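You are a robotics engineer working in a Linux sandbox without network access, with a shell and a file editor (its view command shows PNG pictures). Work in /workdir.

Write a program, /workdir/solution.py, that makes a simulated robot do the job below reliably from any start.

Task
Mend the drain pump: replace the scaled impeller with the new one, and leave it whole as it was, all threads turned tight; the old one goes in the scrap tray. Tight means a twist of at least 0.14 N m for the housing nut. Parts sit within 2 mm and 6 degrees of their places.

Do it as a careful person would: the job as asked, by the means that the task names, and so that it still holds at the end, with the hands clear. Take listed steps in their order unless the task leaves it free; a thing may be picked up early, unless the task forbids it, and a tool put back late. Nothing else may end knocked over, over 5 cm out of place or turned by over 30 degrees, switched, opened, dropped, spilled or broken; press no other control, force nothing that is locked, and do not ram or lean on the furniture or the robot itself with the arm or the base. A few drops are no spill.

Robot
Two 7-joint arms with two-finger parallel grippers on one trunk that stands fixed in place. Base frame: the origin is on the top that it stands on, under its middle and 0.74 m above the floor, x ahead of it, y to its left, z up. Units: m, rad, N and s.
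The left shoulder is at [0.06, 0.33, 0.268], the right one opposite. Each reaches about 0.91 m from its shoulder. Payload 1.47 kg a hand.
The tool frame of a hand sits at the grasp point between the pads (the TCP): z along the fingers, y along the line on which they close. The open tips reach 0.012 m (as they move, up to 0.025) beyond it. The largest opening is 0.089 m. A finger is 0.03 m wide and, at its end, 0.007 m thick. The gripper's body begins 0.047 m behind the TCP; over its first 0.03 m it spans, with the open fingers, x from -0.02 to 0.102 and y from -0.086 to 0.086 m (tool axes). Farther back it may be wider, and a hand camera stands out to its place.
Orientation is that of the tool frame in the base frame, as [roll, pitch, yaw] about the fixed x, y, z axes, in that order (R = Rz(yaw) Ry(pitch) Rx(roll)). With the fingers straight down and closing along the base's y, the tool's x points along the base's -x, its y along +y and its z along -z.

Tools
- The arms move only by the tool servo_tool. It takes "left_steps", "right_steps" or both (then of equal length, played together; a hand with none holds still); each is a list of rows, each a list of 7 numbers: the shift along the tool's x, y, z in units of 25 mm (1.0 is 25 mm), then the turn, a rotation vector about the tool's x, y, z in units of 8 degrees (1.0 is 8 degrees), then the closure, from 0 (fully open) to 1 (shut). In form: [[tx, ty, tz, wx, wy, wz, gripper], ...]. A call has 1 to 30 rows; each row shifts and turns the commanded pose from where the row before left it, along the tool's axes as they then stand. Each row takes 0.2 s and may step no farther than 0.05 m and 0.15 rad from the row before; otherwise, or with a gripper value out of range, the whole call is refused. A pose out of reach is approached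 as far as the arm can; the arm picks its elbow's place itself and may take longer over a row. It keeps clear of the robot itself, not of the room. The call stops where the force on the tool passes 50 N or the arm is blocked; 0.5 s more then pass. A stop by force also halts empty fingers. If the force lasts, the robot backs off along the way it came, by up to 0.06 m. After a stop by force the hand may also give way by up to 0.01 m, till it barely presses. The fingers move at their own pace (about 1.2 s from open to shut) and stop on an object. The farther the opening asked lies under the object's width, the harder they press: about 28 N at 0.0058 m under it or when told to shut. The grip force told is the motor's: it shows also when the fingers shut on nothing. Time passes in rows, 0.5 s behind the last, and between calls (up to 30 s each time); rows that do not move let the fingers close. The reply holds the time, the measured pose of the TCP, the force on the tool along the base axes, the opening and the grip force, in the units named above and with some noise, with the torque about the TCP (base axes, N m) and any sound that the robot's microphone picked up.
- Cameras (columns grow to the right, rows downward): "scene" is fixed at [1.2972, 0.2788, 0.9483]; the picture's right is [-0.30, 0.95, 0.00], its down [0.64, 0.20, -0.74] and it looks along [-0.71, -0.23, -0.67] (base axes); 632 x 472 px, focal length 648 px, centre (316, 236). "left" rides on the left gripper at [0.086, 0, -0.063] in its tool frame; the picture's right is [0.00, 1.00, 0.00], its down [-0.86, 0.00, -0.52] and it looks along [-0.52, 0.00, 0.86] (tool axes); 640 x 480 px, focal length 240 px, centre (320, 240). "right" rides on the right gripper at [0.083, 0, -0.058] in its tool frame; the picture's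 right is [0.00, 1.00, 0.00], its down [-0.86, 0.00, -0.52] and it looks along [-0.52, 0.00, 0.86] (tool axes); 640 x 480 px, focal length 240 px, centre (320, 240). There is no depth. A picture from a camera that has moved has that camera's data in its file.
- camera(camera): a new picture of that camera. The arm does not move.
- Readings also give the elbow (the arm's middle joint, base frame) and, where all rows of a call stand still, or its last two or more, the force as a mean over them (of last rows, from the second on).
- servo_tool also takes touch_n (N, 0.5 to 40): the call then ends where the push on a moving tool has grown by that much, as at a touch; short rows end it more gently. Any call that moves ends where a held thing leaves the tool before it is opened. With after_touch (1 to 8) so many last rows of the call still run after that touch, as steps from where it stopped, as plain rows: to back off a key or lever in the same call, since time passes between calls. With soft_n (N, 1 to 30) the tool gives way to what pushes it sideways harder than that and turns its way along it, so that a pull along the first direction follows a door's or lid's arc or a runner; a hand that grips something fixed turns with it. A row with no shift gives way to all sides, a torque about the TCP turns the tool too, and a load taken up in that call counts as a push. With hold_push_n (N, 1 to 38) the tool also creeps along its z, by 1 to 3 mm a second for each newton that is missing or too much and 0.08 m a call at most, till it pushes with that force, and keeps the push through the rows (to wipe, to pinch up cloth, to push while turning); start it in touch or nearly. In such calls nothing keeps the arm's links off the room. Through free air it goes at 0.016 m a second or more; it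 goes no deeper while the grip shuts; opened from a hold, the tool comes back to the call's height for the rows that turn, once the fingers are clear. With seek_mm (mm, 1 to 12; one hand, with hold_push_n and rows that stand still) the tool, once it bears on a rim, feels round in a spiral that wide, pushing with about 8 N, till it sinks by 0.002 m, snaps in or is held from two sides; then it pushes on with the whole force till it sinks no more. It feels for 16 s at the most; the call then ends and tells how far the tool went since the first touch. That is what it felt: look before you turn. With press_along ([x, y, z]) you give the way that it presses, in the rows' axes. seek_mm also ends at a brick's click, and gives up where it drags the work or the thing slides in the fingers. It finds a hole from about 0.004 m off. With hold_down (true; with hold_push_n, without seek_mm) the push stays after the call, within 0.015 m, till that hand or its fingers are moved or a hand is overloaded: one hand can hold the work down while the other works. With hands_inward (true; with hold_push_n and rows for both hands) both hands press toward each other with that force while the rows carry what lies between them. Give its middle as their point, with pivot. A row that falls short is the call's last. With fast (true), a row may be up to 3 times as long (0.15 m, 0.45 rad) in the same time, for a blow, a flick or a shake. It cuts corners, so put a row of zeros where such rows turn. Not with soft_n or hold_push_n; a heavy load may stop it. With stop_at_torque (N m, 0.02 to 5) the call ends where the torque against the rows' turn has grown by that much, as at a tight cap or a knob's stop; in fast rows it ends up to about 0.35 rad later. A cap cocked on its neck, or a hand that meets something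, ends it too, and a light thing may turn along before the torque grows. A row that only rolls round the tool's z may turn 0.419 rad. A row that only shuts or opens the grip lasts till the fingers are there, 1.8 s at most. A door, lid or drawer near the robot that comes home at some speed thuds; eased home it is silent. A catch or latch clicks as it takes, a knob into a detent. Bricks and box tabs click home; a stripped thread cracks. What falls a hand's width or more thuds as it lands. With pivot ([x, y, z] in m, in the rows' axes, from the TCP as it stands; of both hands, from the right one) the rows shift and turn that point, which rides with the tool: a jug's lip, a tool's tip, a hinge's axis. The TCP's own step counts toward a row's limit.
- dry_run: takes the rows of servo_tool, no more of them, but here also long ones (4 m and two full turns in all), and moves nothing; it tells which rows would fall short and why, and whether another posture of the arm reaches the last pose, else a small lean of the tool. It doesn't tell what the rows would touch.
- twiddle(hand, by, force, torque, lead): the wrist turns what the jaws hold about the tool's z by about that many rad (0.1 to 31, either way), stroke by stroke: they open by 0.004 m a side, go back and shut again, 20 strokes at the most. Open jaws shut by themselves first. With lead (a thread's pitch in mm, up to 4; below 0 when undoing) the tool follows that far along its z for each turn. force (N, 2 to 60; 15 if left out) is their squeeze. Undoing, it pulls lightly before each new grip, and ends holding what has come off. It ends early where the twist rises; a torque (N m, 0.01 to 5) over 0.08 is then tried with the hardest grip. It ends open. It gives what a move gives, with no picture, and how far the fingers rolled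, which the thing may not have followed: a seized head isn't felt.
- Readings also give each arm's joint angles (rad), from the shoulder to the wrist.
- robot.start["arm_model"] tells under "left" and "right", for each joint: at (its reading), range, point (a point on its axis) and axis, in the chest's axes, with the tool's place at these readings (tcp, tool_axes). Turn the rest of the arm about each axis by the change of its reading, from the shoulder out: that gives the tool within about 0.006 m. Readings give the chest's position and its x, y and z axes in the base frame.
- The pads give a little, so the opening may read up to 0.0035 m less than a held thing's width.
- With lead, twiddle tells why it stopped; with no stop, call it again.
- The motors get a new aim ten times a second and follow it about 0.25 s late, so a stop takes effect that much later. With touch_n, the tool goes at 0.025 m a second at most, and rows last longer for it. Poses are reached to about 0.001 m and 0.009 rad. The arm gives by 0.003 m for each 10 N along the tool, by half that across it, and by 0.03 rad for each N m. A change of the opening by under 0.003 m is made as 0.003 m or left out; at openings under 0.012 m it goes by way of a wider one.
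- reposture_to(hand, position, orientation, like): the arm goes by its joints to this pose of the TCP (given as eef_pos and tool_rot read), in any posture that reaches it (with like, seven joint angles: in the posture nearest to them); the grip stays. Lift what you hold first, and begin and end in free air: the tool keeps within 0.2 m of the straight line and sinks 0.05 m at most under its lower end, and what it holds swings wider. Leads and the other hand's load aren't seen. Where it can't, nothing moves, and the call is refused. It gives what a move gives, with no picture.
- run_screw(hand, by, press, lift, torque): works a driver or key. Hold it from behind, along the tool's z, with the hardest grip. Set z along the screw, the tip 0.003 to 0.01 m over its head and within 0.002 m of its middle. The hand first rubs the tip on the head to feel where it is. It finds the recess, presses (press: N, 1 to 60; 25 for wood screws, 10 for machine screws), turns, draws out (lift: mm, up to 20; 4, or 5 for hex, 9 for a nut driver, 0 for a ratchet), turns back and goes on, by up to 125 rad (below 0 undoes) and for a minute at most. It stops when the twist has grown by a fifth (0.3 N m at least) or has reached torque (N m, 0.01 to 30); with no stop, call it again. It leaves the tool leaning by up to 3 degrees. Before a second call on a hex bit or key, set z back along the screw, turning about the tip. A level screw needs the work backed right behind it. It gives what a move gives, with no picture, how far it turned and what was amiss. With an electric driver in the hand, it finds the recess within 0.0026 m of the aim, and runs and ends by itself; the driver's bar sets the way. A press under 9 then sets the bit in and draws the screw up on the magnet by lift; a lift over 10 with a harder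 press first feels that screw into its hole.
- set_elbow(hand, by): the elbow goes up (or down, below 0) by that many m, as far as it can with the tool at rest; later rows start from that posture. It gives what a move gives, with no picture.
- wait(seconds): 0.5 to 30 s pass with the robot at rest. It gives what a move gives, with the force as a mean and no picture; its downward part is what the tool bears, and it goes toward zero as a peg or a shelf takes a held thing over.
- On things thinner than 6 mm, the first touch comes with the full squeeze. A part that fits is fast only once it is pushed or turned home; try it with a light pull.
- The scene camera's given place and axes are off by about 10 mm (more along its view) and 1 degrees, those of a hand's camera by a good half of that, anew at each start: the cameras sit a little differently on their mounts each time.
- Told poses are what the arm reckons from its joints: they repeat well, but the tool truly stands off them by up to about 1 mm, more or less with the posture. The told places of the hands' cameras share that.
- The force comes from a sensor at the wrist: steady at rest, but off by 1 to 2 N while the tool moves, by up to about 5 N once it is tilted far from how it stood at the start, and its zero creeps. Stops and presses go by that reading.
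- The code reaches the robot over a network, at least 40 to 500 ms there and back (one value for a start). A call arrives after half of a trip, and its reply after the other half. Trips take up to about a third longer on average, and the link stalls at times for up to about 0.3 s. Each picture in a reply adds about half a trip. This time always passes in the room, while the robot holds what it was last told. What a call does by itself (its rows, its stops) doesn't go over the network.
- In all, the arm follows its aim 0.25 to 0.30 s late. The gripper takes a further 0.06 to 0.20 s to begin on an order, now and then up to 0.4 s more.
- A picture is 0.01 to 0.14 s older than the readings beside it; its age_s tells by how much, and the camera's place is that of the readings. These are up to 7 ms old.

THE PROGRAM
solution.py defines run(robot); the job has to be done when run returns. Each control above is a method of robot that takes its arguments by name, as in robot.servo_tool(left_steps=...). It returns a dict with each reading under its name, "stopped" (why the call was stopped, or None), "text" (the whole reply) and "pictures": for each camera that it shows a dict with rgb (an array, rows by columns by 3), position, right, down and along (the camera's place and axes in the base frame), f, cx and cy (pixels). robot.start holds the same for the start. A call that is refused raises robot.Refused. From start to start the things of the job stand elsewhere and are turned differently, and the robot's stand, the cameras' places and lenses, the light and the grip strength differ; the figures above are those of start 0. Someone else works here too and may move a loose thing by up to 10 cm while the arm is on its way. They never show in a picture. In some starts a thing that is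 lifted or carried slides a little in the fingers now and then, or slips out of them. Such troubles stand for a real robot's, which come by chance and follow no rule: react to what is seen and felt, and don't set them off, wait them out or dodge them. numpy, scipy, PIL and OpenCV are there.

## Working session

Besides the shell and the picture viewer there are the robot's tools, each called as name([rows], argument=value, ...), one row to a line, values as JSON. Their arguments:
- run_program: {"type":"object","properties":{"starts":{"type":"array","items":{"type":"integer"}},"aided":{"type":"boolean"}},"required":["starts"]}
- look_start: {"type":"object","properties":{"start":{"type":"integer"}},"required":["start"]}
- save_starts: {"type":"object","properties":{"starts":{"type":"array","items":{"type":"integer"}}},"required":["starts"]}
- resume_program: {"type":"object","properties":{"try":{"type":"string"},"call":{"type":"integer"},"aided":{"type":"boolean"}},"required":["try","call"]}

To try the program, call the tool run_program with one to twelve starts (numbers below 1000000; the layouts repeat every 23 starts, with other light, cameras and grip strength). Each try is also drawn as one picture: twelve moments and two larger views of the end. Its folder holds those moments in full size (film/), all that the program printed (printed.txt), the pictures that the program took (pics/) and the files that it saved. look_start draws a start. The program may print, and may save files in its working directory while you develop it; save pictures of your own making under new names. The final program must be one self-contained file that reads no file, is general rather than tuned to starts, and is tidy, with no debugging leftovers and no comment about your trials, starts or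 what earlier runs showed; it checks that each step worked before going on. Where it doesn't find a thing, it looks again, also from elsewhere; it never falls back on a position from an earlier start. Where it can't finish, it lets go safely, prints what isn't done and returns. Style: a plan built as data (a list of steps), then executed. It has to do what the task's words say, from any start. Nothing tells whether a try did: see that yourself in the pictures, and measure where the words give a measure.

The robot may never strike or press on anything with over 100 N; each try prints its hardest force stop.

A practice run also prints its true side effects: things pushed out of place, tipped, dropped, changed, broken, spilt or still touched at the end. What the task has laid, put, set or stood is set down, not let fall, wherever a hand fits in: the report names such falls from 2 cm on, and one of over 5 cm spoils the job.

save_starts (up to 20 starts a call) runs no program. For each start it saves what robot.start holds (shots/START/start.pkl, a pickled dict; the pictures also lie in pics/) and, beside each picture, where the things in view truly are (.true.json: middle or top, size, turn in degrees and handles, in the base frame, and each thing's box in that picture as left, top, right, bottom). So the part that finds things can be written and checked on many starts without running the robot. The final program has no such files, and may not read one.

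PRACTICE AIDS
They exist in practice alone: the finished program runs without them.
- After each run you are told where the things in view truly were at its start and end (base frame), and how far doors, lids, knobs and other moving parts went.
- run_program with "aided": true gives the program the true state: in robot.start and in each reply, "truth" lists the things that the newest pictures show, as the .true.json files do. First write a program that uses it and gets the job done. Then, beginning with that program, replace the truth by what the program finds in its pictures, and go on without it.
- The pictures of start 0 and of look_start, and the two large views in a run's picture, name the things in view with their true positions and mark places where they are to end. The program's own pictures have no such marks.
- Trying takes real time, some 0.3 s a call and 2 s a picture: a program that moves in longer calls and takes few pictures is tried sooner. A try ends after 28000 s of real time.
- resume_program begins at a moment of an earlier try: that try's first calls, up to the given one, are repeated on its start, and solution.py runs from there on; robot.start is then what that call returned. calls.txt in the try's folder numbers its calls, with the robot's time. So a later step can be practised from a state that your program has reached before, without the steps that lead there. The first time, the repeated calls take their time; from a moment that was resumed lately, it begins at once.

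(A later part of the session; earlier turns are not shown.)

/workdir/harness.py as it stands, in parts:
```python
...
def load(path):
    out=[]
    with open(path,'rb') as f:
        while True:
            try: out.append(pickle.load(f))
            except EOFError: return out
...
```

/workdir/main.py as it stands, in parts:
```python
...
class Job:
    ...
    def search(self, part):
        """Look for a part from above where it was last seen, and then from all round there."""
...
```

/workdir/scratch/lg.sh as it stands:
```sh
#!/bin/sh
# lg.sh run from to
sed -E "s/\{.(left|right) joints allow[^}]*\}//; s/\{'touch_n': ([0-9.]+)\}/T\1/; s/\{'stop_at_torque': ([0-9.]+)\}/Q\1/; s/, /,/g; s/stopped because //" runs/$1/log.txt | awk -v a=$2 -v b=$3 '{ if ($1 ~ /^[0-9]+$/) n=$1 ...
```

```bash
cd /workdir; ls -l --time-style=full-iso runs/020_start16 runs/020_start3| cut -c24-; scratch/lg.sh 020_start16 478 562 215 | sed -E 's/ q \[[^]]*\]//; s/like\[[^]]*\]//' | cut -c1-170
```

```text
t    13320 1970-01-01 00:00:00.000000000 +0000 calls.txt
t     4096 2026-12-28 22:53:26.892719663 +0000 film
t  1691404 1970-01-01 00:00:00.000000000 +0000 film.png
t    18976 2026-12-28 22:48:14.352706481 +0000 locs.pkl
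t 59424384 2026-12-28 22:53:01.032718573 +0000 log.pkl
t   131406 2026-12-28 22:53:01.032718573 +0000 log.txt
t    60763 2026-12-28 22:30:39.000661968 +0000 main_used.py
t     4096 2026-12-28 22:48:14.295318723 +0000 pics
t     1893 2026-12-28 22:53:01.032718573 +0000 printed.txt
t      106 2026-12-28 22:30:37.735181413 +0000 solution.py



t     1342 1970-01-01 00:00:00.000000000 +0000 calls.txt
t     4096 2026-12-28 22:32:32.652666762 +0000 film
t  1800974 1970-01-01 00:00:00.000000000 +0000 film.png
t        0 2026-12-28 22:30:37.853298318 +0000 locs.pkl
t 19490328 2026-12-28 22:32:26.660666509 +0000 log.pkl
t    12647 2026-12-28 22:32:26.660666509 +0000 log.txt
t    60763 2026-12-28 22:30:37.852879227 +0000 main_used.py
t     4096 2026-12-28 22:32:13.012171791 +0000 pics
t     1055 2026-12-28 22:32:26.660666509 +0000 printed.txt
t      106 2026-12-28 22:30:36.493159065 +0000 solution.py
478 t1081 l servo 3r dz27.2 roll-0.00 g1.00  p [0.1935,-0.1005,0.1331] F [-0.2,0.0,-1.0] Tz -0.01 w 0.022 28.1   
479 t1082 l servo 2r dz-0.3 roll0.01 g1.00  p [0.1936,-0.1004,0.1331] F [0.0,0.1,-1.1] Tz -0.01 w 0.022 27.5   
480 t1086 l servo 18r dz20.7 roll0.00 g1.00 T3.5 p [0.1939,-0.1002,0.1163] F [-0.3,0.0,-0.5] Tz -0.01 w 0.0215 28.2 stopped in row 15 (left hand): the force on the tool c
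481 t1089 l servo 9r dz0.4 roll2.40 g1.00  p [0.1942,-0.1008,0.1162] F [1.1,-3.8,-2.2] Tz 0.02 w 0.0215 27.8   
482 t1094 l servo 15r dz0.0 roll-4.81 g0.63  p [0.194,-0.1,0.1159] F [0.0,0.2,-0.7] Tz 0.0 w 0.0328 0.1   
483 t1095 l servo 2r dz5.4 roll0.01 g0.63  p [0.1958,-0.0998,0.1108] F [-0.2,0.3,-0.5] Tz 0.0 w 0.0328 0.1   
484 t1096 l servo 2r dz0.3 roll0.00 g0.63  p [0.1941,-0.1,0.111] F [-0.1,0.2,-0.6] Tz 0.0 w 0.0328 0.0   
485 t1098 l servo 1r dz0.0 roll0.00 g1.00  p [0.1937,-0.1005,0.1112] F [-1.3,0.1,1.9] Tz 0.0 w 0.0212 28.4   
486 t1103 l servo 15r dz0.8 roll4.80 g1.00 Q0.08 p [0.1938,-0.1004,0.1102] F [-1.1,0.5,2.6] Tz 0.02 w 0.0212 28.0   
487 t1108 l servo 15r dz0.0 roll-4.81 g0.63  p [0.1941,-0.1003,0.1094] F [-0.1,0.2,-0.5] Tz 0.0 w 0.0331 0.0   
488 t1109 l servo 1r dz0.0 roll0.00 g1.00  p [0.194,-0.1002,0.1094] F [-1.0,0.9,-0.3] Tz -0.03 w 0.0215 27.6   
489 t1114 l servo 15r dz0.8 roll4.80 g1.00 Q0.08 p [0.1937,-0.1005,0.1084] F [-0.4,0.0,-0.5] Tz -0.02 w 0.0212 28.3   
490 t1119 l servo 15r dz0.0 roll-4.80 g0.63  p [0.1942,-0.1004,0.1088] F [-0.1,0.3,-0.6] Tz -0.01 w 0.0331 0.0   
491 t1120 l servo 1r dz0.0 roll0.00 g1.00  p [0.1939,-0.1004,0.1088] F [-0.8,0.8,-0.4] Tz -0.02 w 0.0215 27.9   
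492 t1125 l servo 15r dz0.8 roll4.80 g1.00 Q0.08 p [0.1938,-0.1005,0.1079] F [-1.2,-2.3,-0.7] Tz 0.01 w 0.0212 27.9   
493 t1130 l servo 15r dz0.0 roll-4.80 g0.63  p [0.1944,-0.1003,0.1083] F [-0.1,0.2,-0.6] Tz -0.01 w 0.0331 0.0   
494 t1131 l servo 1r dz0.0 roll0.00 g1.00  p [0.194,-0.1002,0.1081] F [-1.3,0.9,-0.5] Tz -0.01 w 0.0215 27.2   
495 t1134 l servo 15r dz0.8 roll4.80 g1.00 Q0.08 p [0.1938,-0.1008,0.108] F [0.0,-0.4,0.3] Tz 0.0 w 0.0212 28.0 stopped in row 9 (left hand): the torque grew by the amoun
496 t1137 l servo 5r dz0.0 roll-0.58 g0.63  p [0.1942,-0.1004,0.1076] F [-0.1,0.3,-0.6] Tz -0.01 w 0.0331 0.0   
497 t1138 l servo 2r dz-2.9 roll-0.00 g0.63  p [0.1942,-0.1008,0.1108] F [-0.1,0.2,-0.5] Tz -0.01 w 0.0331 0.1   
498 t1140 l servo 1r dz0.0 roll0.00 g1.00  p [0.1941,-0.1009,0.1107] F [-0.8,-0.4,-0.6] Tz -0.02 w 0.0215 28.2   
499 t1142 l servo 4r dz0.0 roll0.05 g1.00  p [0.1941,-0.1009,0.1107] F [-0.7,0.0,-0.5] Tz 0.0 w 0.0215 28.1   
500 t1144 l servo 4r dz0.0 roll0.05 g1.00  p [0.1941,-0.101,0.1107] F [-0.2,-0.2,-0.5] Tz 0.0 w 0.0215 27.7   
501 t1145 l servo 4r dz0.0 roll0.05 g1.00  p [0.1941,-0.101,0.1107] F [-0.1,0.3,-0.5] Tz 0.0 w 0.0215 28.2   
502 t1147 l servo 4r dz0.0 roll0.05 g1.00  p [0.1941,-0.101,0.1107] F [0.0,0.2,-0.5] Tz 0.0 w 0.0215 27.9   
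503 t1149 l servo 4r dz0.0 roll0.05 g1.00  p [0.1941,-0.101,0.1107] F [-0.1,0.3,-0.5] Tz 0.0 w 0.0215 28.0   
504 t1150 l servo 4r dz0.0 roll0.05 g1.00  p [0.1941,-0.101,0.1107] F [-0.2,0.3,-0.5] Tz -0.01 w 0.0215 27.9   
505 t1152 l servo 4r dz0.0 roll0.05 g1.00  p [0.194,-0.101,0.1107] F [-0.2,0.4,-0.6] Tz 0.02 w 0.0215 28.2   
506 t1154 l servo 4r dz0.0 roll0.05 g1.00  p [0.194,-0.101,0.1107] F [-0.3,0.2,-0.5] Tz 0.0 w 0.0215 27.8   
507 t1156 l servo 4r dz0.0 roll0.05 g1.00  p [0.194,-0.101,0.1107] F [-0.2,0.1,-0.7] Tz 0.01 w 0.0215 28.2   
508 t1158 l servo 4r dz0.0 roll0.05 g1.00  p [0.194,-0.101,0.1107] F [-0.4,0.2,-0.6] Tz -0.02 w 0.0215 27.9   
509 t1159 l servo 4r dz0.0 roll0.05 g1.00  p [0.194,-0.101,0.1107] F [-0.2,0.2,-0.7] Tz -0.01 w 0.0215 27.8   
510 t1161 l servo 4r dz0.0 roll0.05 g1.00  p [0.194,-0.101,0.1107] F [-0.2,0.2,-0.7] Tz 0.0 w 0.0215 28.2   
511 t1163 l servo 4r dz0.0 roll0.05 g1.00  p [0.194,-0.1011,0.1107] F [-0.2,0.2,-0.8] Tz 0.0 w 0.0215 27.6   
512 t1164 l servo 4r dz0.0 roll0.05 g1.00  p [0.194,-0.1011,0.1106] F [-0.2,0.3,-0.4] Tz 0.01 w 0.0215 27.7   
513 t1166 l servo 4r dz0.0 roll0.05 g1.00  p [0.1939,-0.1011,0.1106] F [-0.2,0.2,-0.7] Tz -0.03 w 0.0215 28.2   
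514 t1168 l servo 4r dz0.0 roll0.05 g1.00  p [0.1939,-0.101,0.1106] F [-1.6,-1.9,-0.7] Tz 0.0 w 0.0215 27.7   
515 t1169 l servo 1r dz0.0 roll0.00 g0.62  p [0.194,-0.1011,0.1106] F [-0.3,0.2,-0.7] Tz -0.01 w 0.0336 0.1   
516 t1171 l servo 3r dz-40.0 roll0.00 g0.62  p [0.1947,-0.1004,0.1511] F [-0.1,0.2,-0.5] Tz 0.0 w 0.0336 0.0   
##   the second nut took only 0.03 N m
517 t1173 l repos   p [0.1945,-0.1003,0.151] F [-0.2,0.2,-0.7] Tz 0.0 w 0.0336 0.1   
518 t1174 l servo 2r dz5.5 roll0.00 g0.63  p [0.1955,-0.0995,0.1459] F [-0.3,0.2,-0.5] Tz 0.0 w 0.0336 0.1   
519 t1175 l servo 2r dz0.4 roll-0.00 g0.63  p [0.1947,-0.1006,0.1449] F [-0.2,0.2,-0.5] Tz 0.0 w 0.0336 0.1   
520 t1177 l servo 2r dz-0.6 roll-0.00 g0.63  p [0.1946,-0.1006,0.1458] F [-0.3,0.2,-0.5] Tz 0.0 w 0.0336 0.1   
521 t1178 l servo 2r dz0.3 roll0.01 g0.63  p [0.1953,-0.0997,0.1457] F [-0.3,0.1,-0.5] Tz 0.0 w 0.0336 0.1   
522 t1179 l servo 2r dz0.2 roll-0.00 g0.63  p [0.1943,-0.0993,0.1457] F [-0.2,0.2,-0.6] Tz 0.0 w 0.0336 0.1   
523 t1182 l servo 3r dz35.2 roll0.00 g0.63 T6 p [0.1948,-0.1003,0.1096] F [-0.3,0.1,-0.5] Tz 0.01 w 0.0336 0.0   
524 t1185 l servo 9r dz0.0 roll-2.40 g0.63  p [0.1949,-0.1008,0.1097] F [-0.3,0.1,-0.5] Tz 0.0 w 0.0336 0.0   
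525 t1186 l servo 1r dz0.0 roll0.00 g1.00  p [0.1939,-0.1006,0.1097] F [-2.6,1.3,-0.1] Tz -0.01 w 0.022 27.6   
526 t1191 l servo 15r dz0.8 roll4.80 g1.00 Q0.08 p [0.194,-0.1005,0.1085] F [-2.6,1.3,-0.6] Tz 0.01 w 0.022 28.0   
527 t1196 l servo 15r dz0.0 roll-4.81 g0.63  p [0.1956,-0.1004,0.1095] F [-0.2,0.2,-0.7] Tz 0.0 w 0.0328 0.1   
528 t1198 l servo 1r dz0.0 roll0.00 g1.00  p [0.1941,-0.1,0.1089] F [-2.6,1.2,-0.6] Tz -0.02 w 0.022 27.7   
529 t1203 l servo 15r dz0.8 roll4.80 g1.00 Q0.08 p [0.1937,-0.1003,0.1081] F [-3.7,0.4,0.0] Tz 0.02 w 0.022 27.8   
530 t1207 l servo 15r dz0.0 roll-4.80 g0.63  p [0.1948,-0.1008,0.1085] F [-0.3,0.2,-0.6] Tz 0.0 w 0.0328 0.1   
531 t1209 l servo 1r dz0.0 roll0.00 g1.00  p [0.1939,-0.1006,0.1082] F [-2.5,1.1,-0.5] Tz 0.0 w 0.0215 28.0   
532 t1214 l servo 15r dz0.8 roll4.80 g1.00 Q0.08 p [0.1951,-0.0999,0.1076] F [-0.7,1.7,0.1] Tz 0.01 w 0.0212 28.3 stopped in row 12 (left hand): the torque grew by the am
533 t1216 l servo 8r dz0.0 roll-1.83 g0.63  p [0.1948,-0.0999,0.1074] F [-0.2,0.1,-0.6] Tz 0.0 w 0.0325 0.1   
534 t1218 l servo 2r dz-3.1 roll0.00 g0.63  p [0.194,-0.1008,0.1107] F [-0.3,0.2,-0.6] Tz 0.0 w 0.0325 0.2   
535 t1219 l servo 2r dz0.2 roll0.00 g0.63  p [0.1956,-0.1001,0.1104] F [-0.2,0.2,-0.6] Tz 0.0 w 0.0325 0.0   
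536 t1221 l servo 1r dz0.0 roll0.00 g1.00  p [0.1945,-0.1011,0.1105] F [-2.1,-1.4,-0.6] Tz 0.0 w 0.022 28.3   
537 t1223 l servo 4r dz0.0 roll0.05 g1.00  p [0.1944,-0.1012,0.1105] F [-2.3,-3.2,-0.8] Tz 0.01 w 0.022 28.1   
538 t1224 l servo 4r dz0.0 roll0.05 g1.00  p [0.1944,-0.1011,0.1105] F [-2.3,-3.8,-0.6] Tz 0.02 w 0.022 28.3   
539 t1226 l servo 4r dz0.0 roll0.05 g1.00  p [0.1944,-0.1012,0.1105] F [-2.5,-3.5,-0.8] Tz 0.02 w 0.022 27.7   
540 t1228 l servo 4r dz0.0 roll0.05 g1.00  p [0.1943,-0.1011,0.1105] F [-2.7,-3.8,-0.7] Tz 0.0 w 0.022 28.2   
541 t1230 l servo 4r dz0.0 roll0.05 g1.00  p [0.1943,-0.1011,0.1105] F [-2.7,-4.1,-0.6] Tz 0.01 w 0.022 28.1   
542 t1232 l servo 4r dz0.0 roll0.05 g1.00  p [0.1943,-0.1013,0.1105] F [-2.6,-3.6,-0.7] Tz 0.02 w 0.022 28.2   
543 t1234 l servo 4r dz0.0 roll0.05 g1.00  p [0.1943,-0.1012,0.1105] F [-2.5,-3.6,-0.7] Tz 0.02 w 0.022 28.1   
544 t1235 l servo 4r dz0.0 roll0.05 g1.00  p [0.1942,-0.1012,0.1105] F [-2.3,-3.6,-0.7] Tz -0.01 w 0.022 27.9   
545 t1237 l servo 4r dz0.0 roll0.05 g1.00  p [0.1941,-0.1012,0.1105] F [-2.1,-3.2,-0.6] Tz 0.02 w 0.022 28.3   
546 t1239 l servo 4r dz0.0 roll0.05 g1.00  p [0.1941,-0.1012,0.1105] F [-2.1,-3.5,-0.6] Tz 0.02 w 0.022 27.9   
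547 t1240 l servo 4r dz0.0 roll0.05 g1.00  p [0.1941,-0.1013,0.1105] F [-2.2,-3.6,-0.6] Tz 0.03 w 0.022 27.7   
548 t1242 l servo 4r dz0.0 roll0.05 g1.00  p [0.1941,-0.1012,0.1105] F [-2.8,-3.7,-0.5] Tz 0.02 w 0.022 28.1   
549 t1244 l servo 4r dz0.0 roll0.05 g1.00  p [0.194,-0.1011,0.1105] F [-2.8,-3.8,-0.7] Tz 0.02 w 0.022 28.2   
550 t1246 l servo 4r dz0.0 roll0.05 g1.00  p [0.194,-0.1011,0.1105] F [-2.7,-3.7,-0.7] Tz 0.02 w 0.022 27.9   
551 t1247 l servo 4r dz0.0 roll0.05 g1.00  p [0.194,-0.1011,0.1105] F [-2.4,-3.5,-0.7] Tz 0.0 w 0.022 28.2   
552 t1249 l servo 4r dz0.0 roll0.05 g1.00  p [0.1937,-0.1009,0.1105] F [-2.3,-3.3,-0.8] Tz 0.01 w 0.022 27.6   
553 t1251 l servo 1r dz0.0 roll0.00 g0.62  p [0.1937,-0.1009,0.1105] F [-0.3,0.2,-0.8] Tz 0.01 w 0.0339 0.1   
554 t1253 l servo 3r dz-40.0 roll0.00 g0.62  p [0.1954,-0.0996,0.1508] F [-0.5,0.2,-0.9] Tz 0.0 w 0.0339 0.0   
##   the second nut took only 0.03 N m
555 t1254 l repos   p [0.1951,-0.0998,0.1509] F [-0.5,0.4,-1.0] Tz 0.01 w 0.0339 0.0   
556 t1256 l servo 2r dz5.4 roll0.00 g0.63  p [0.1947,-0.0999,0.1454] F [-0.4,0.3,-0.6] Tz 0.0 w 0.0339 0.1   
557 t1258 l servo 3r dz34.9 roll0.00 g0.63 T6 p [0.1947,-0.1005,0.1102] F [-0.5,0.2,-0.7] Tz 0.01 w 0.0339 0.1   
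558 t1261 l servo 9r dz0.0 roll-2.40 g0.63  p [0.1943,-0.1003,0.1101] F [-0.3,0.4,-0.7] Tz 0.0 w 0.0339 0.0   
559 t1263 l servo 1r dz0.0 roll0.00 g1.00  p [0.1942,-0.1003,0.1101] F [-0.8,0.5,-0.5] Tz 0.0 w 0.0215 28.1   
560 t1265 l servo 6r dz0.2 roll1.12 g1.00 Q0.08 p [0.1945,-0.1006,0.11] F [-0.1,0.1,-0.8] Tz -0.02 w 0.0215 28.0   
561 t1268 l servo 6r dz0.0 roll-1.12 g0.63  p [0.1943,-0.1006,0.1098] F [-0.3,0.4,-0.7] Tz 0.01 w 0.0328 0.1   
562 t1270 l servo 1r dz0.0 roll0.00 g1.00  p [0.194,-0.1005,0.1099] F [-1.4,0.9,-0.4] Tz 0.01 w 0.0215 27.9   
```

```bash
cd /workdir; cat > scratch/tq.py <<'EOF'
import sys,re
for run in sys.argv[1:]:
    print(run); out=[]; on=False
    for l in open(f'runs/{run}/log.txt'):
        if l.startswith('##'):
            if out: print('   ',' '.join(out)); out=[]
            on='screw the' in l and 'unscrew' not in l or (on and l.startswith('##  '))
            if on: print(l.strip())
        elif on and ' servo ' in l:
            roll=float(re.search(r'roll(-?[\d.]+)',l)[1]); g=float(re.search(r' g([\d.]+)',l)[1]); tz=re.search(r'Tz (\S+)',l)[1]; w=re.search(r' w (\S+) (\S+)',l)
            q=re.search(r' q \[([^]]*)\]',l)[1].split(',')
            if g==1 and roll>0.03: out.append(f"{roll:.2f}:{tz}"+('!' if 'stopped' in l else '')+(f"({float(w[1])*1e3:.1f})" if roll<0.1 else ''))
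    if out: print('   ',' '.join(out))
EOF
python3 scratch/tq.py 020_start0 020_start8 020_start16; grep -a -h " g1.00 " runs/020_start*/log.txt | sed -E 's/.* w ([0-9.]+) ([0-9.]+).*/\2/' | awk '$1<25' | tr '\n' ' '; for s in 0 8 16; do grep -a -h " g1.00 " runs/020_start$s/log.txt | sed -E 's/.* w ([0-9.]+) ([0-9.]+).*/\2/' | sort -n | awk '{a[NR]=$1} END{print a[int(NR/2)]}'; done
```

```text
020_start0
## screw the first nut on tight
    2.40:0.01 4.80:0.0 4.80:-0.02 4.80:0.01 4.80:-0.03 4.80:0.02 4.80:-0.03 3.07:-0.03 2.90:0.0 1.90:-0.07! 0.05:-0.03(21.5) 0.05:0.19(21.5)
## screw the second nut on tight
    2.40:0.0 4.80:0.0 4.80:-0.02 4.80:-0.02 4.80:-0.02 4.80:0.01 4.80:0.01 2.58:0.0 2.90:0.01 1.90:-0.11! 0.05:0.05(21.5) 0.05:0.01(21.1) 0.05:0.09(21.1) 0.05:0.11(21.1) 0.05:0.12(21.1) 0.05:0.07(21.5) 0.05:0.17(21.5)
## screw the third nut on tight
    2.40:-0.01 4.80:-0.04 4.80:-0.03 4.80:0.0 4.80:-0.04 4.80:-0.05 4.80:-0.02 2.59:-0.03 2.90:0.0 1.90:-0.06! 0.05:0.04(21.1) 0.05:0.07(21.1) 0.05:0.14(21.1) 0.05:0.04(21.1) 0.05:0.13(21.5) 0.05:0.15(21.5) 0.05:0.22(21.5)
020_start8
## screw the first nut on tight
    2.40:-0.03 4.80:0.0 4.80:-0.01 4.80:0.01 4.80:-0.01 4.80:0.0 4.80:0.0 3.19:-0.02 2.90:0.0 1.90:-0.12! 0.05:0.05(21.1) 0.05:0.12(21.5) 0.05:0.09(21.5) 0.05:0.06(21.5) 0.05:0.06(21.8) 0.05:0.06(21.8) 0.05:0.09(21.8) 0.05:-0.01(21.8) 0.05:0.06(21.8) 0.05:-0.05(21.5) 0.05:-0.02(21.5) 0.05:0.08(21.1) 0.05:0.11(21.1) 0.05:0.19(21.5)
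## screw the second nut on tight
##   the second nut did not go onto its stud
    2.40:-0.01 4.80:-0.04 4.80:-0.03 4.80:-0.03 4.80:-0.03 4.80:-0.03 4.80:-0.03 2.59:-0.03 2.90:0.01 1.90:0.0! 0.05:0.01(21.5) 0.05:0.05(21.1) 0.05:0.01(21.1) 0.05:0.11(21.1) 0.05:0.06(21.1) 0.05:0.19(21.5)
## screw the third nut on tight
##   the third nut slid in the fingers
    1.20:0.0 2.40:0.0 2.40:-0.01 2.40:0.01 2.40:0.0 2.40:0.01 2.40:0.01 2.40:0.0 2.40:0.01 2.40:0.0 2.40:0.01 2.40:0.0 2.40:0.01 2.40:0.01 2.40:-0.01 2.40:0.01 2.40:-0.1! 0.05:0.07(21.1) 0.05:0.12(21.1) 0.05:0.09(21.5) 0.05:0.12(21.5) 0.05:0.18(21.5)
020_start16
## screw the first nut on tight
##   the first nut slid in the fingers
##   the first nut slid in the fingers
##   the first nut slid in the fingers
##   the first nut slid in the fingers
    2.40:0.01 4.80:0.01 4.80:0.0 4.80:0.0 4.80:-0.01 4.80:0.02 4.80:0.02 3.09:0.0 2.90:0.02 1.90:-0.13! 0.05:0.11(21.5) 0.05:0.18(22.0)
## screw the second nut on tight
    2.40:0.02 4.80:0.02 4.80:-0.02 4.80:0.01 4.80:0.0! 0.05:0.0(21.5) 0.05:0.0(21.5) 0.05:0.0(21.5) 0.05:0.0(21.5) 0.05:0.0(21.5) 0.05:-0.01(21.5) 0.05:0.02(21.5) 0.05:0.0(21.5) 0.05:0.01(21.5) 0.05:-0.02(21.5) 0.05:-0.01(21.5) 0.05:0.0(21.5) 0.05:0.0(21.5) 0.05:0.01(21.5) 0.05:-0.03(21.5) 0.05:0.0(21.5)
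##   the second nut took only 0.03 N m
    4.80:0.01 4.80:0.02 4.80:0.01! 0.05:0.01(22.0) 0.05:0.02(22.0) 0.05:0.02(22.0) 0.05:0.0(22.0) 0.05:0.01(22.0) 0.05:0.02(22.0) 0.05:0.02(22.0) 0.05:-0.01(22.0) 0.05:0.02(22.0) 0.05:0.02(22.0) 0.05:0.03(22.0) 0.05:0.02(22.0) 0.05:0.02(22.0) 0.05:0.02(22.0) 0.05:0.0(22.0) 0.05:0.01(22.0)
##   the second nut took only 0.03 N m
    1.12:-0.02 2.90:-0.08! 0.05:0.11(22.0) 0.05:0.15(22.0) 0.05:0.07(22.0) 0.05:0.07(22.0) 0.05:0.02(21.5) 0.05:-0.01(21.5) 0.05:0.07(21.2) 0.05:0.14(21.2) 0.05:0.13(21.5) 0.05:0.19(21.5)
## screw the third nut on tight
##   the left arm was stopped (left hand): the arm was blocked (arm near the other arm); the commanded pose is now the measured one
##   reposture_to was refused: it found no way there; nothing moved
##   reposture_to was refused: it found no way there; nothing moved
##   reposture_to was refused: it found no way there; nothing moved
##   reposture_to was refused: it found no way there; nothing moved
##   reposture_to was refused: it found no way there; nothing moved
## Not done: screw the third nut on tight; take the hands away
22.9 22.5 27.9
28.0
27.9
```

```bash
cd /workdir; for s in 0 8; do echo == $s; grep -a -E "LOC|##  " runs/020_start$s/log.txt | sed 's/, /,/g' | cut -c1-120 | sed 's/  LOC //'; done | head -120
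```

```text
== 0
first nut pump 0.006 err ([0.1,0.6,-0.5],'') off [0.3,-0.4,0.5] tilt 0 
second nut pump 0.006 err ([0.0,0.7,0.5],'') off [0.3,0.2,-0.5] tilt 0 
third nut pump 0.006 err ([0.6,0.5,0.5],'') off [-0.4,-0.7,-0.5] tilt 0 
housing pump 0.006 err None off [0.8,-0.3,0.0] tilt 0 MISS
new impeller table 0.015 err ([-0.2,0.2,0.0],-5.0) off [-1.0,5.0,0.0] tilt 0 
new impeller table 0.006 err ([0.2,0.6,0.0],-1.0) off [0.2,-0.2,0.0] tilt 0 
new impeller hand 0.006 err ([1.1,-0.1,0.1],-3.0) off [0.5,-0.7,-0.1] tilt 0 
##   the new impeller slid in the fingers
new impeller table 0.015 err ([0.0,0.8,0.0],-5.0) off [-0.4,-0.8,0.0] tilt 0 
new impeller table 0.006 err ([0.0,0.8,0.0],-29.0) off [-0.0,-0.8,0.0] tilt 0 
new impeller hand 0.006 err ([0.6,-0.3,-0.3],28.0) off [-0.2,-0.9,0.3] tilt 0 
##   the new impeller slid in the fingers
new impeller table 0.015 err ([-0.0,0.4,0.0],-4.0) off [-0.4,-0.8,0.0] tilt 0 
new impeller table 0.006 err ([-0.0,0.8,0.0],-25.0) off [0.0,-0.4,0.0] tilt 0 
new impeller hand 0.006 err ([0.0,-0.4,0.3],-22.0) off [0.8,-0.8,-0.3] tilt 0 
##   the new impeller slid in the fingers
new impeller table 0.015 err ([-0.5,0.7,0.0],-5.0) off [0.1,-1.1,0.0] tilt 0 
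new impeller table 0.006 err ([0.5,1.1,0.0],-27.0) off [-0.5,-0.7,0.0] tilt 0 
new impeller hand 0.006 err ([-0.2,-0.2,-0.0],29.0) off [0.6,-1.0,0.0] tilt 0 
##   the new impeller slid in the fingers
new impeller table 0.015 err ([-0.2,-0.4,0.0],-5.0) off [-0.2,-0.4,0.0] tilt 0 
new impeller table 0.006 err ([0.2,0.4,0.0],-26.0) off [0.2,0.4,0.0] tilt 0 
new impeller hand 0.006 err ([0.4,-0.8,-0.2],-30.0) off [-0.0,-0.4,0.2] tilt 0 
##   the new impeller slid in the fingers
new impeller table 0.015 err ([-0.3,0.4,0.0],-5.0) off [0.3,-0.8,0.0] tilt 0 
new impeller table 0.006 err ([0.1,0.4,0.0],-29.0) off [0.3,-0.4,0.0] tilt 0 
new impeller hand 0.006 err ([0.5,-0.3,0.2],27.0) off [0.3,-0.5,-0.2] tilt 0 
new impeller pump 0.01 err ([-1.4,1.0,0.0],-3.0) off [1.0,-0.6,0.0] tilt 0 
housing table 0.015 err ([-1.0,0.5,0.0],0.8) off [0.3,0.6,0.0] tilt 0 
housing table 0.006 err ([-0.4,0.4,0.0],-0.1) off [-0.1,-0.6,0.0] tilt 0 
housing hand 0.006 err ([-0.7,0.8,-0.2],0.6) off [1.4,-1.0,0.2] tilt 0 
housing pump 0.01 err None off [0.8,-0.3,0.0] tilt 0 MISS
first nut table 0.015 err ([-1.0,0.5,-0.5],'') off [0.9,0.3,0.5] tilt 0 
first nut table 0.006 err None off [-0.0,-0.5,0.5] tilt 0 MISS
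first nut hand 0.006 err None off [0.2,0.3,-0.0] tilt 0 MISS
second nut table 0.015 err ([0.3,0.2,-0.5],'') off [-1.4,0.8,0.5] tilt 0 
second nut table 0.006 err ([-0.1,0.3,-0.5],'') off [-0.3,-0.2,0.5] tilt 0 
second nut hand 0.006 err None off [0.1,0.1,-0.3] tilt 0 MISS
third nut table 0.015 err ([-0.3,-0.2,-0.5],'') off [-0.5,0.9,0.5] tilt 0 
third nut table 0.006 err None off [0.3,0.2,0.5] tilt 0 MISS
third nut hand 0.006 err None off [0.4,-0.0,0.1] tilt 0 MISS
== 8
first nut pump 0.006 err ([1.7,-0.7,-0.5],'') off [0.1,0.9,0.5] tilt 2 
second nut pump 0.006 err ([-0.2,-1.6,0.5],'') off [0.4,0.3,-0.5] tilt 0 
third nut pump 0.006 err ([-0.8,-0.8,0.5],'') off [-0.4,-0.7,-0.5] tilt 2 
housing pump 0.006 err None off [0.1,0.5,0.0] tilt 0 MISS
new impeller table 0.015 err ([-1.0,0.6,0.0],-5.0) off [5.0,-1.0,0.0] tilt 0 
new impeller table 0.006 err None off [-0.0,-1.6,0.0] tilt 0 MISS
new impeller table 0.015 err ([0.0,-0.7,0.0],4.0) off [-0.0,-0.5,0.0] tilt 0 
new impeller table 0.006 err ([0.2,-0.9,0.0],-26.0) off [-1.0,-0.3,0.0] tilt 0 
new impeller hand 0.006 err None off [-1.4,-0.9,-0.1] tilt 0 MISS
##   the new impeller slid in the fingers
new impeller table 0.015 err ([0.4,-0.4,0.0],4.0) off [-1.2,0.4,0.0] tilt 0 
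new impeller table 0.006 err ([-0.0,-0.6,0.0],-29.0) off [-0.4,-0.6,0.0] tilt 0 
new impeller hand 0.006 err ([0.5,-0.2,-0.2],-26.0) off [-0.5,-0.2,0.2] tilt 0 
##   the new impeller did not go all the way down
new impeller table 0.015 err ([0.6,-0.6,0.0],5.0) off [-0.6,1.0,0.0] tilt 0 
new impeller table 0.006 err ([0.2,-0.8,0.0],-29.0) off [-0.6,-0.4,0.0] tilt 0 
new impeller hand 0.006 err None off [-0.9,-0.2,0.4] tilt 0 MISS
new impeller pump 0.01 err ([-0.9,-0.5,0.0],7.0) off [0.1,0.5,0.0] tilt 0 
housing table 0.015 err ([-0.6,-0.0,0.0],-0.3) off [0.5,-0.7,0.0] tilt 0 
housing table 0.006 err ([-0.4,-0.1,0.0],-0.4) off [0.6,0.0,0.0] tilt 0 
housing hand 0.006 err ([-0.8,-0.5,0.5],-1.1) off [0.6,-0.1,-0.5] tilt 0 
housing pump 0.01 err None off [1.1,0.5,0.0] tilt 0 MISS
first nut table 0.015 err ([-0.2,-0.0,-0.5],'') off [1.0,1.0,0.5] tilt 0 
first nut table 0.006 err ([-0.3,-0.0,-0.5],'') off [0.2,0.0,0.5] tilt 0 
first nut hand 0.006 err ([0.1,-0.8,-0.1],'') off [-0.1,0.7,0.1] tilt 0 
second nut table 0.015 err ([-0.4,-0.8,-0.5],'') off [0.8,-1.3,0.5] tilt 0 
second nut table 0.006 err ([-1.0,-0.9,-0.5],'') off [-0.6,-0.2,0.5] tilt 2 
second nut hand 0.006 err ([-0.8,-0.8,-0.5],'') off [1.8,0.5,0.5] tilt 3 
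##   the second nut did not go onto its stud
second nut table 0.015 err ([-0.7,0.1,-0.5],'') off [2.2,-0.8,0.5] tilt 0 
second nut table 0.006 err ([-0.9,-0.2,-0.5],'') off [0.7,-0.1,0.5] tilt 0 
second nut hand 0.006 err ([-0.2,-0.5,-0.1],'') off [0.9,0.2,0.1] tilt 0 
third nut table 0.015 err ([-0.5,-0.3,-0.5],'') off [-0.1,0.9,0.5] tilt 0 
third nut table 0.006 err ([-0.5,-0.3,-0.5],'') off [0.5,0.3,0.5] tilt 0 
third nut hand 0.006 err ([1.4,-0.0,1.1],'') off [0.5,-0.2,-1.1] tilt 0 
##   the third nut slid in the fingers
third nut table 0.015 err ([-0.3,0.2,-0.5],'') off [0.5,-0.5,0.5] tilt 0 
third nut table 0.006 err ([-0.3,0.1,-0.5],'') off [0.3,-0.2,0.5] tilt 0 
third nut hand 0.006 err ([0.1,-0.5,0.7],'') off [0.8,0.3,-0.7] tilt 0 
```

```bash
cd /workdir; cat > scratch/aim.py <<'EOF'
import sys; sys.path.insert(0,'/workdir')
import harness, numpy as np
from scipy.spatial.transform import Rotation as R
for run in sys.argv[1:]:
    L=harness.load(f'runs/{run}/log.pkl'); aim={}; 
    for h in('left','right'): aim[h]=(np.array(L[0][h+'_eef_pos']),R.from_euler('xyz',L[0][h+'_tool_rot']).as_matrix(),0)
    rec=[]; keys=set()
    for i,(t,kw,o) in enumerate(L[1:]):
        if isinstance(o,str) or t=='camera': continue
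        keys|={k for k in o if not k.startswith(('left','right'))}
        h=kw.get('hand') or ('left' if 'left_steps' in kw else 'right')
        p=np.array(o[h+'_eef_pos']); A=R.from_euler('xyz',o[h+'_tool_rot']).as_matrix()
        if o['stopped']: aim[h]=(p,A,0); continue
        if t=='reposture_to':
            cp,cA=np.array(kw['position']),R.from_euler('xyz',kw['orientation']).as_matrix(); n=0
        else:
            cp,cA,n=aim[h]; n+=1
            for r in kw[h+'_steps']:
                cp=cp+cA@np.array(r[:3])*0.025; cA=cA@R.from_rotvec(np.radians(np.array(r[3:6])*8)).as_matrix()
        aim[h]=(cp,cA,n); rec.append((i,n,*((p-cp)*1e3),*(R.from_matrix(A@cA.T).as_rotvec()*1e3),t=='reposture_to'))
    rec=np.array(rec); print(run,keys)
    for lo,hi in((0,0),(1,1),(2,3),(4,8),(9,20),(21,99)):
        m=(rec[:,1]>=lo)&(rec[:,1]<=hi); print(lo,hi,m.sum(),'mean',rec[m,2:8].mean(0).round(2),'sd',rec[m,2:8].std(0).round(2))
    if run.endswith('16'): print(rec[(rec[:,0]>275)&(rec[:,0]<350)][:,:8].round(1))
EOF
python3 scratch/aim.py 020_start0 020_start8 020_start16
```

```text
020_start0 {'pictures', 'text', 'stopped in row 23 (left hand)', 'stopped in row 14 (left hand)', 'chest position', 'chest axes', 'stopped in row 7 (left hand)', 'stopped in row 15 (left hand)', 'truth', 'stopped', 'time_s', 'stopped in row 24 (left hand)'}
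0 0 63 mean [ 0.13  0.07 -0.05 -0.29  0.61  0.53] sd [0.65 0.92 0.32 2.46 2.54 2.12]
1 1 54 mean [-0.    0.02 -0.02 -0.08 -0.58  0.08] sd [0.43 0.37 0.28 2.   2.11 2.19]
2 3 62 mean [ 0.07  0.14  0.07  0.01 -0.33  0.62] sd [0.45 0.39 0.29 2.21 1.82 2.69]
4 8 98 mean [-0.06  0.04 -0.03 -0.41 -0.8   0.82] sd [0.49 0.47 0.32 2.66 2.21 3.79]
9 20 102 mean [-0.09  0.05 -0.03 -1.26 -0.28  0.26] sd [0.52 0.56 0.39 2.32 2.3  4.23]
21 99 67 mean [ 0.18  0.02  0.13 -0.95 -1.01  1.  ] sd [0.33 0.52 0.33 2.1  2.35 5.16]
020_start8 {'pictures', 'stopped in row 15 (right hand)', 'text', 'stopped in row 14 (right hand)', 'stopped in row 24 (right hand)', 'stopped in row 10 (right hand)', 'stopped in row 22 (left hand)', 'stopped in row 26 (right hand)', 'stopped in row 23 (right hand)', 'chest position', 'stopped in row 22 (right hand)', 'stopped in row 4 (right hand)', 'chest axes', 'stopped in row 8 (right hand)', 'stopped in row 9 (right hand)', 'stopped in row 11 (right hand)', 'truth', 'stopped', 'time_s'}
0 0 76 mean [ 0.06 -0.04  0.04  0.43  0.16  0.15] sd [0.67 0.68 0.33 2.63 2.7  2.64]
1 1 59 mean [ 0.04 -0.07 -0.02  0.05  0.15  0.12] sd [0.33 0.27 0.34 1.9  2.06 2.53]
2 3 74 mean [-0.03  0.02  0.09 -0.32  0.22  0.09] sd [0.4  0.39 0.33 2.93 2.06 3.03]
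4 8 100 mean [-0.09 -0.02  0.05 -1.04  0.06  0.93] sd [0.37 0.47 0.36 2.77 2.91 3.9 ]
9 20 103 mean [-0.18  0.09 -0.03  0.26  0.29  0.89] sd [0.42 0.55 0.29 3.22 2.91 4.34]
21 99 104 mean [ 0.07 -0.01  0.06  0.85  0.83  1.11] sd [0.42 0.53 0.29 2.6  3.17 4.08]
020_start16 {'pictures', 'stopped in row 9 (left hand)', 'stopped in row 16 (left hand)', 'text', 'stopped in row 26 (left hand)', 'stopped (left hand)', 'stopped in row 22 (left hand)', 'stopped in row 23 (left hand)', 'stops so far', 'stopped in row 10 (left hand)', 'stopped in row 4 (left hand)', 'heard', 'chest position', 'chest axes', 'stopped in row 12 (left hand)', 'stopped in row 15 (left hand)', 'truth', 'stopped', 'time_s', 'stopped in row 1 (left hand)', 'stopped in row 24 (left hand)', 'stopped in row 13 (left hand)'}
0 0 73 mean [ 0.14 -0.07 -0.09  0.6   0.01  0.08] sd [0.7  0.77 0.28 2.36 2.65 2.59]
1 1 64 mean [ 0.2   0.17 -0.13  0.51  0.36 -0.05] sd [1.49 0.47 0.44 2.58 1.79 4.46]
2 3 74 mean [-0.04  0.12  0.03  0.11 -0.03  0.03] sd [0.49 0.52 0.32 2.27 2.1  3.14]
4 8 126 mean [-0.06  0.01 -0.01  0.04 -0.13  0.24] sd [0.54 0.59 0.31 3.24 2.57 3.21]
9 20 117 mean [-0.19 -0.23  0.05 -1.14 -0.43  0.08] sd [0.73 0.76 0.32 2.6  2.14 3.49]
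21 99 47 mean [-0.07 -0.3   0.2  -2.16 -0.21  1.91] sd [0.57 0.76 0.32 2.71 2.33 3.89]
[[276.    9.    0.3   0.6   0.3   0.   -2.1  -4.8]
 [277.   10.   -0.2   0.4  -0.2   0.   -2.1  -4.8]
 [278.   11.   -0.1   0.4  -0.1   0.   -2.1  -4.8]
 [280.   12.    0.    0.7  -0.6   0.   -2.1  -4.8]
 [281.   13.   -0.5   0.6   0.3   0.   -2.1  -4.8]
 [282.    0.   -0.9   0.3  -0.2  -1.1   1.1  -4.5]
 [284.    1.   -0.3   0.2   0.    0.    0.   -3.9]
 [285.    2.    0.3  -0.1   0.4   1.2  -1.1  -3.4]
 [286.    3.   -0.3  -0.4   0.5   2.3  -2.2  -2.9]
 [287.    4.   -0.1   0.    0.4   3.4  -3.4  -2.3]
 [289.    1.   -1.    0.2  -0.1   0.    0.    0. ]
 [290.    2.   -0.4  -0.4  -0.2   0.    0.    0. ]
 [292.    0.   -0.4  -0.3   0.6   2.5  -0.4   2.3]
 [293.    1.   -0.4  -0.5  -0.3   5.1  -0.8   4.7]
 [295.    2.   -0.3  -0.7   0.4   0.6   3.1  -2. ]
 [296.    3.    0.2  -0.2   0.    3.1   2.7   0.3]
 [297.    4.    0.7   0.2  -0.4   5.6   2.3   2.6]
 [298.    5.   -0.4   0.5   0.   -3.9  -1.3   5. ]
 [299.    6.   -0.6   0.1   0.   -3.9  -1.3   5. ]
 [300.    7.   -0.6   0.2   0.1  -3.9  -1.2  -0. ]
 [302.    8.    0.    0.7  -0.2  -3.9  -1.2  -0. ]
 [303.    9.    0.1   0.6   0.2  -1.3   0.2   1. ]
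 [304.    0.   -0.5  -0.8  -0.2  -3.5  -2.1  -1.2]
 [306.    0.    0.4   0.6  -0.3   1.   -1.6   3.8]
 [307.    1.    0.    0.3   0.1   2.   -3.2  -3.4]
 [309.    1.    0.    0.1  -0.1   1.   -2.    0. ]
 [310.    2.   -0.    0.5   0.   -0.   -2.    2. ]
 [311.    3.   -0.1   0.4   0.1   1.   -2.    0. ]
 [312.    4.   -0.   -0.   -0.2  -1.   -2.    0. ]
 [313.    0.    0.2   0.8  -0.1  -3.1  -1.8  -0.9]
 [314.    1.    0.   -0.3  -0.3  -2.    3.5  -2.7]
 [316.    2.    0.3   0.4  -0.1  -1.3   1.5   1.4]
 [317.    3.   -0.1   0.3  -0.2  -0.7  -0.4   3.6]
 [318.    4.   -0.3  -0.4  -0.5   1.    0.6   3.6]
 [319.    5.   -0.3  -0.4  -0.3  -0.7  -0.4   0.6]
 [321.    6.   -0.2   0.1  -0.3  -0.7  -0.4   0.6]
 [322.    7.   -0.    0.    0.5  -0.7  -0.4   0.6]
 [323.    0.   -0.1  -0.4   0.1  -1.6  -2.    0.9]
 [325.    1.   -0.1   0.8  -0.1   2.   -1.    0.7]
 [326.    2.    0.1   0.2   0.2   5.6  -0.    2.6]
 [327.    3.    0.3  -0.2   0.2  -3.    0.    4.5]
 [328.    4.   -0.3  -0.2  -0.3   0.6   1.   -2.6]
 [330.    1.    0.   -0.1   0.    0.    0.    0. ]
 [331.    2.   -1.3   0.7   0.3   0.    0.    0. ]
 [333.    0.    0.2   0.4   0.   -1.    3.2   2.2]
 [334.    1.   -0.6   0.6  -0.4   4.3   1.3  -4.6]
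 [336.    2.   -0.4   0.1  -0.4   1.1   3.8  -2.4]
 [337.    3.   -0.1  -0.4  -0.4  -2.1   6.4  -0.2]
 [338.    4.   -0.    0.6  -0.4   1.9   2.7   2. ]
 [339.    5.    0.2  -0.1  -0.5   5.9  -1.    4.3]
 [340.    6.   -0.   -0.1  -0.5   3.1   0.4   0.2]
 [341.    7.   -0.   -0.1  -0.3   3.1   0.4   0.2]
 [343.    8.    0.4   0.3  -0.3   3.1   0.4   0.2]
 [344.    9.   -0.3  -0.4   0.4   3.1   0.4   0.2]
 [345.    0.   -0.5   0.2   0.    1.6   3.8   4.1]
 [347.    0.    0.2  -0.2  -0.3   1.6   0.   -2. ]
 [348.    1.    0.   -0.2   0.1  -4.   -0.    3. ]]
```

```bash
cd /workdir; grep -a -E "T?touch_n': 3.5" runs/020_start0/log.txt | sed -E 's/ q \[[^]]*\]//' | cut -c1-110; grep -a heard runs/020_start16/log.txt | sed -E 's/.*(.heard.*)/\1/' | cut -c1-200; cat devlib.py | head -60
```

```text
100 t193 l servo 25r dz58.8 roll0.00 g1.00 {'touch_n': 3.5} p [0.3801, -0.0879, 0.0398] F [0.1, 0.2, 0.3] Tz 0
141 t290 l servo 25r dz58.2 roll0.00 g1.00 {'touch_n': 3.5} p [0.5235, 0.0559, 0.0429] F [-0.3, -0.1, 0.7] Tz 
183 t389 l servo 25r dz59.0 roll0.00 g1.00 {'touch_n': 3.5} p [0.5561, 0.1035, 0.0401] F [-0.2, 0.1, 0.6] Tz 0
199 t418 l servo 25r dz58.6 roll0.00 g1.00 {'touch_n': 3.5} p [0.252, -0.0551, 0.056] F [0.0, -0.2, 0.2] Tz 0.
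211 t442 l servo 25r dz59.1 roll0.00 g1.00 {'touch_n': 3.5} p [0.5047, 0.2429, 0.0442] F [-0.2, -0.2, 0.6] Tz 
230 t471 l servo 25r dz59.3 roll0.00 g1.00 {'touch_n': 3.5} p [0.4281, -0.0566, 0.0404] F [0.3, -0.7, 0.8] Tz 
250 t501 l servo 25r dz59.1 roll0.00 g1.00 {'touch_n': 3.5} p [0.4292, -0.0558, 0.0402] F [0.0, -0.1, 1.1] Tz 
270 t534 l servo 25r dz58.7 roll0.00 g1.00 {'touch_n': 3.5} p [0.4286, -0.0569, 0.0396] F [0.3, -0.1, 0.9] Tz 
288 t564 l servo 25r dz58.8 roll0.00 g1.00 {'touch_n': 3.5} p [0.4289, -0.0564, 0.0404] F [-0.1, -0.3, 1.3] Tz
308 t597 l servo 25r dz59.3 roll0.00 g1.00 {'touch_n': 3.5} p [0.4284, -0.0567, 0.0408] F [0.0, -0.1, 1.0] Tz 
324 t623 l servo 25r dz27.5 roll0.00 g1.00 {'touch_n': 3.5} p [0.3712, 0.0607, 0.1004] F [0.2, 0.0, 1.2] Tz 0.
345 t652 l servo 29r dz31.7 roll0.00 g1.00 {'touch_n': 3.5} p [0.3707, 0.0612, 0.117] F [0.5, -1.0, 0.5] Tz -0
366 t681 l servo 18r dz21.2 roll0.00 g1.00 {'touch_n': 3.5} p [0.3346, 0.0962, 0.1166] F [0.4, -0.2, 0.5] Tz 0
419 t800 l servo 18r dz21.6 roll0.00 g1.00 {'touch_n': 3.5} p [0.4194, 0.0751, 0.1161] F [0.6, -0.8, 0.4] Tz -
476 t930 l servo 18r dz21.5 roll0.00 g1.00 {'touch_n': 3.5} p [0.3558, 0.0117, 0.1161] F [0.1, -0.5, 0.4] Tz -
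'heard': 'thud', 'stopped in row 1 (left hand)': 'the held thing left the tool; the commanded pose is now the measured one'} HELD [64.2, -10.7, 248.4] tilt 180
import numpy as np, pickle, cv2
from scipy.spatial.transform import Rotation as Rot
np.set_printoptions(precision=4,suppress=True,linewidth=200)
def rpy(r): return Rot.from_euler('xyz',r).as_matrix()
def down(yaw,tilt=0.):
    return Rot.from_euler('z',yaw).as_matrix()@Rot.from_euler('y',tilt).as_matrix()@np.diag([-1.,1,-1])
class Dev:
    def __init__(s,robot):
        s.r=robot; s.last=robot.start; s.grip={'left':0.,'right':0.}; s.n=0; s.log=[]
    def call(s,name,show=False,**k):
        o=getattr(s.r,name)(**k)
        if 'left_eef_pos' in o: s.last=o
        s.log.append((name,k,{a:b for a,b in o.items() if a!='pictures'}))
        if show: print('>>',name,{a:b for a,b in k.items() if 'steps' not in a},'\n',o['text'],'\npics',list(o.get('pictures',{})))
        return o
    def pose(s,h): return np.array(s.last[h+'_eef_pos']),rpy(s.last[h+'_tool_rot'])
    def rows(s,p0,R0,p1,R1,g,step=0.03,ang=0.14,n=None):
        rv=Rot.from_matrix(R0.T@R1).as_rotvec(); d=np.array(p1)-p0
        if n is None: n=max(1,int(np.ceil(max(np.linalg.norm(d)/step,np.linalg.norm(rv)/ang))))
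        out=[];R=R0
        for i in range(n):
            out.append([*map(float,R.T@d/n/0.025),*map(float,np.degrees(rv/n)/8),float(g)])
            R=R@Rot.from_rotvec(rv/n).as_matrix()
        return out
    def go(s,h,p,R=None,g=None,step=0.03,show=False,**k):
        p0,R0=s.pose(h)
        if R is None: R=R0
        if g is not None: s.grip[h]=g
        rows=s.rows(p0,R0,p,R,s.grip[h],step)
        for i in range(0,len(rows),30):
            o=s.call('servo_tool',show,**{h+'_steps':rows[i:i+30]},**k)
            if o['stopped']: break
        s.st(h,'go %s'%np.round(p,4),o)
        return o
    def st(s,h,tag,o=None):
        o=o or s.last
        print(tag,'| t',o['time_s'],'p',o[h+'_eef_pos'],'r',o[h+'_tool_rot'],'F',o[h+'_contact_force'],'T',o[h+'_torque'],'w',o[h+'_gripper_width'],o[h+'_finger_force'],'q',o[h+'_joint angles'],o['stopped'] or '')
    def close(s,h,g):
        s.grip[h]=g
        o=s.call('servo_tool',**{h+'_steps':[[0,0,0,0,0,0,g]]}); s.st(h,'grip %.3f'%g,o); return o
    def pic(s,cam,name):
        o=s.call('camera',camera=cam)
        p=o['pictures'][cam]
        pickle.dump({'pic':p,'state':{a:b for a,b in s.last.items() if a!='pictures'},'truth':o.get('truth')},open(f'{name}.pkl','wb'))
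        cv2.imwrite(f'{name}.png',p['rgb'][:,:,::-1])
        return o

class Hand:
    """tracked commanded pose"""
    def __init__(s,d,h,g=0.):
        s.d=d; s.h=h; s.sync(); s.g=g
    def sync(s): s.p,s.R=s.d.pose(s.h)
    @property
    def F(s): return np.array(s.d.last[s.h+'_contact_force'])
    @property
    def T(s): return np.array(s.d.last[s.h+'_torque'])
    @property
    def pos(s): return s.d.pose(s.h)[0]
    def rows(s,p=None,R=None,g=None,n=None,step=0.03):
        p=s.p if p is None else np.array(p,float); R=s.R if R is None else R
```

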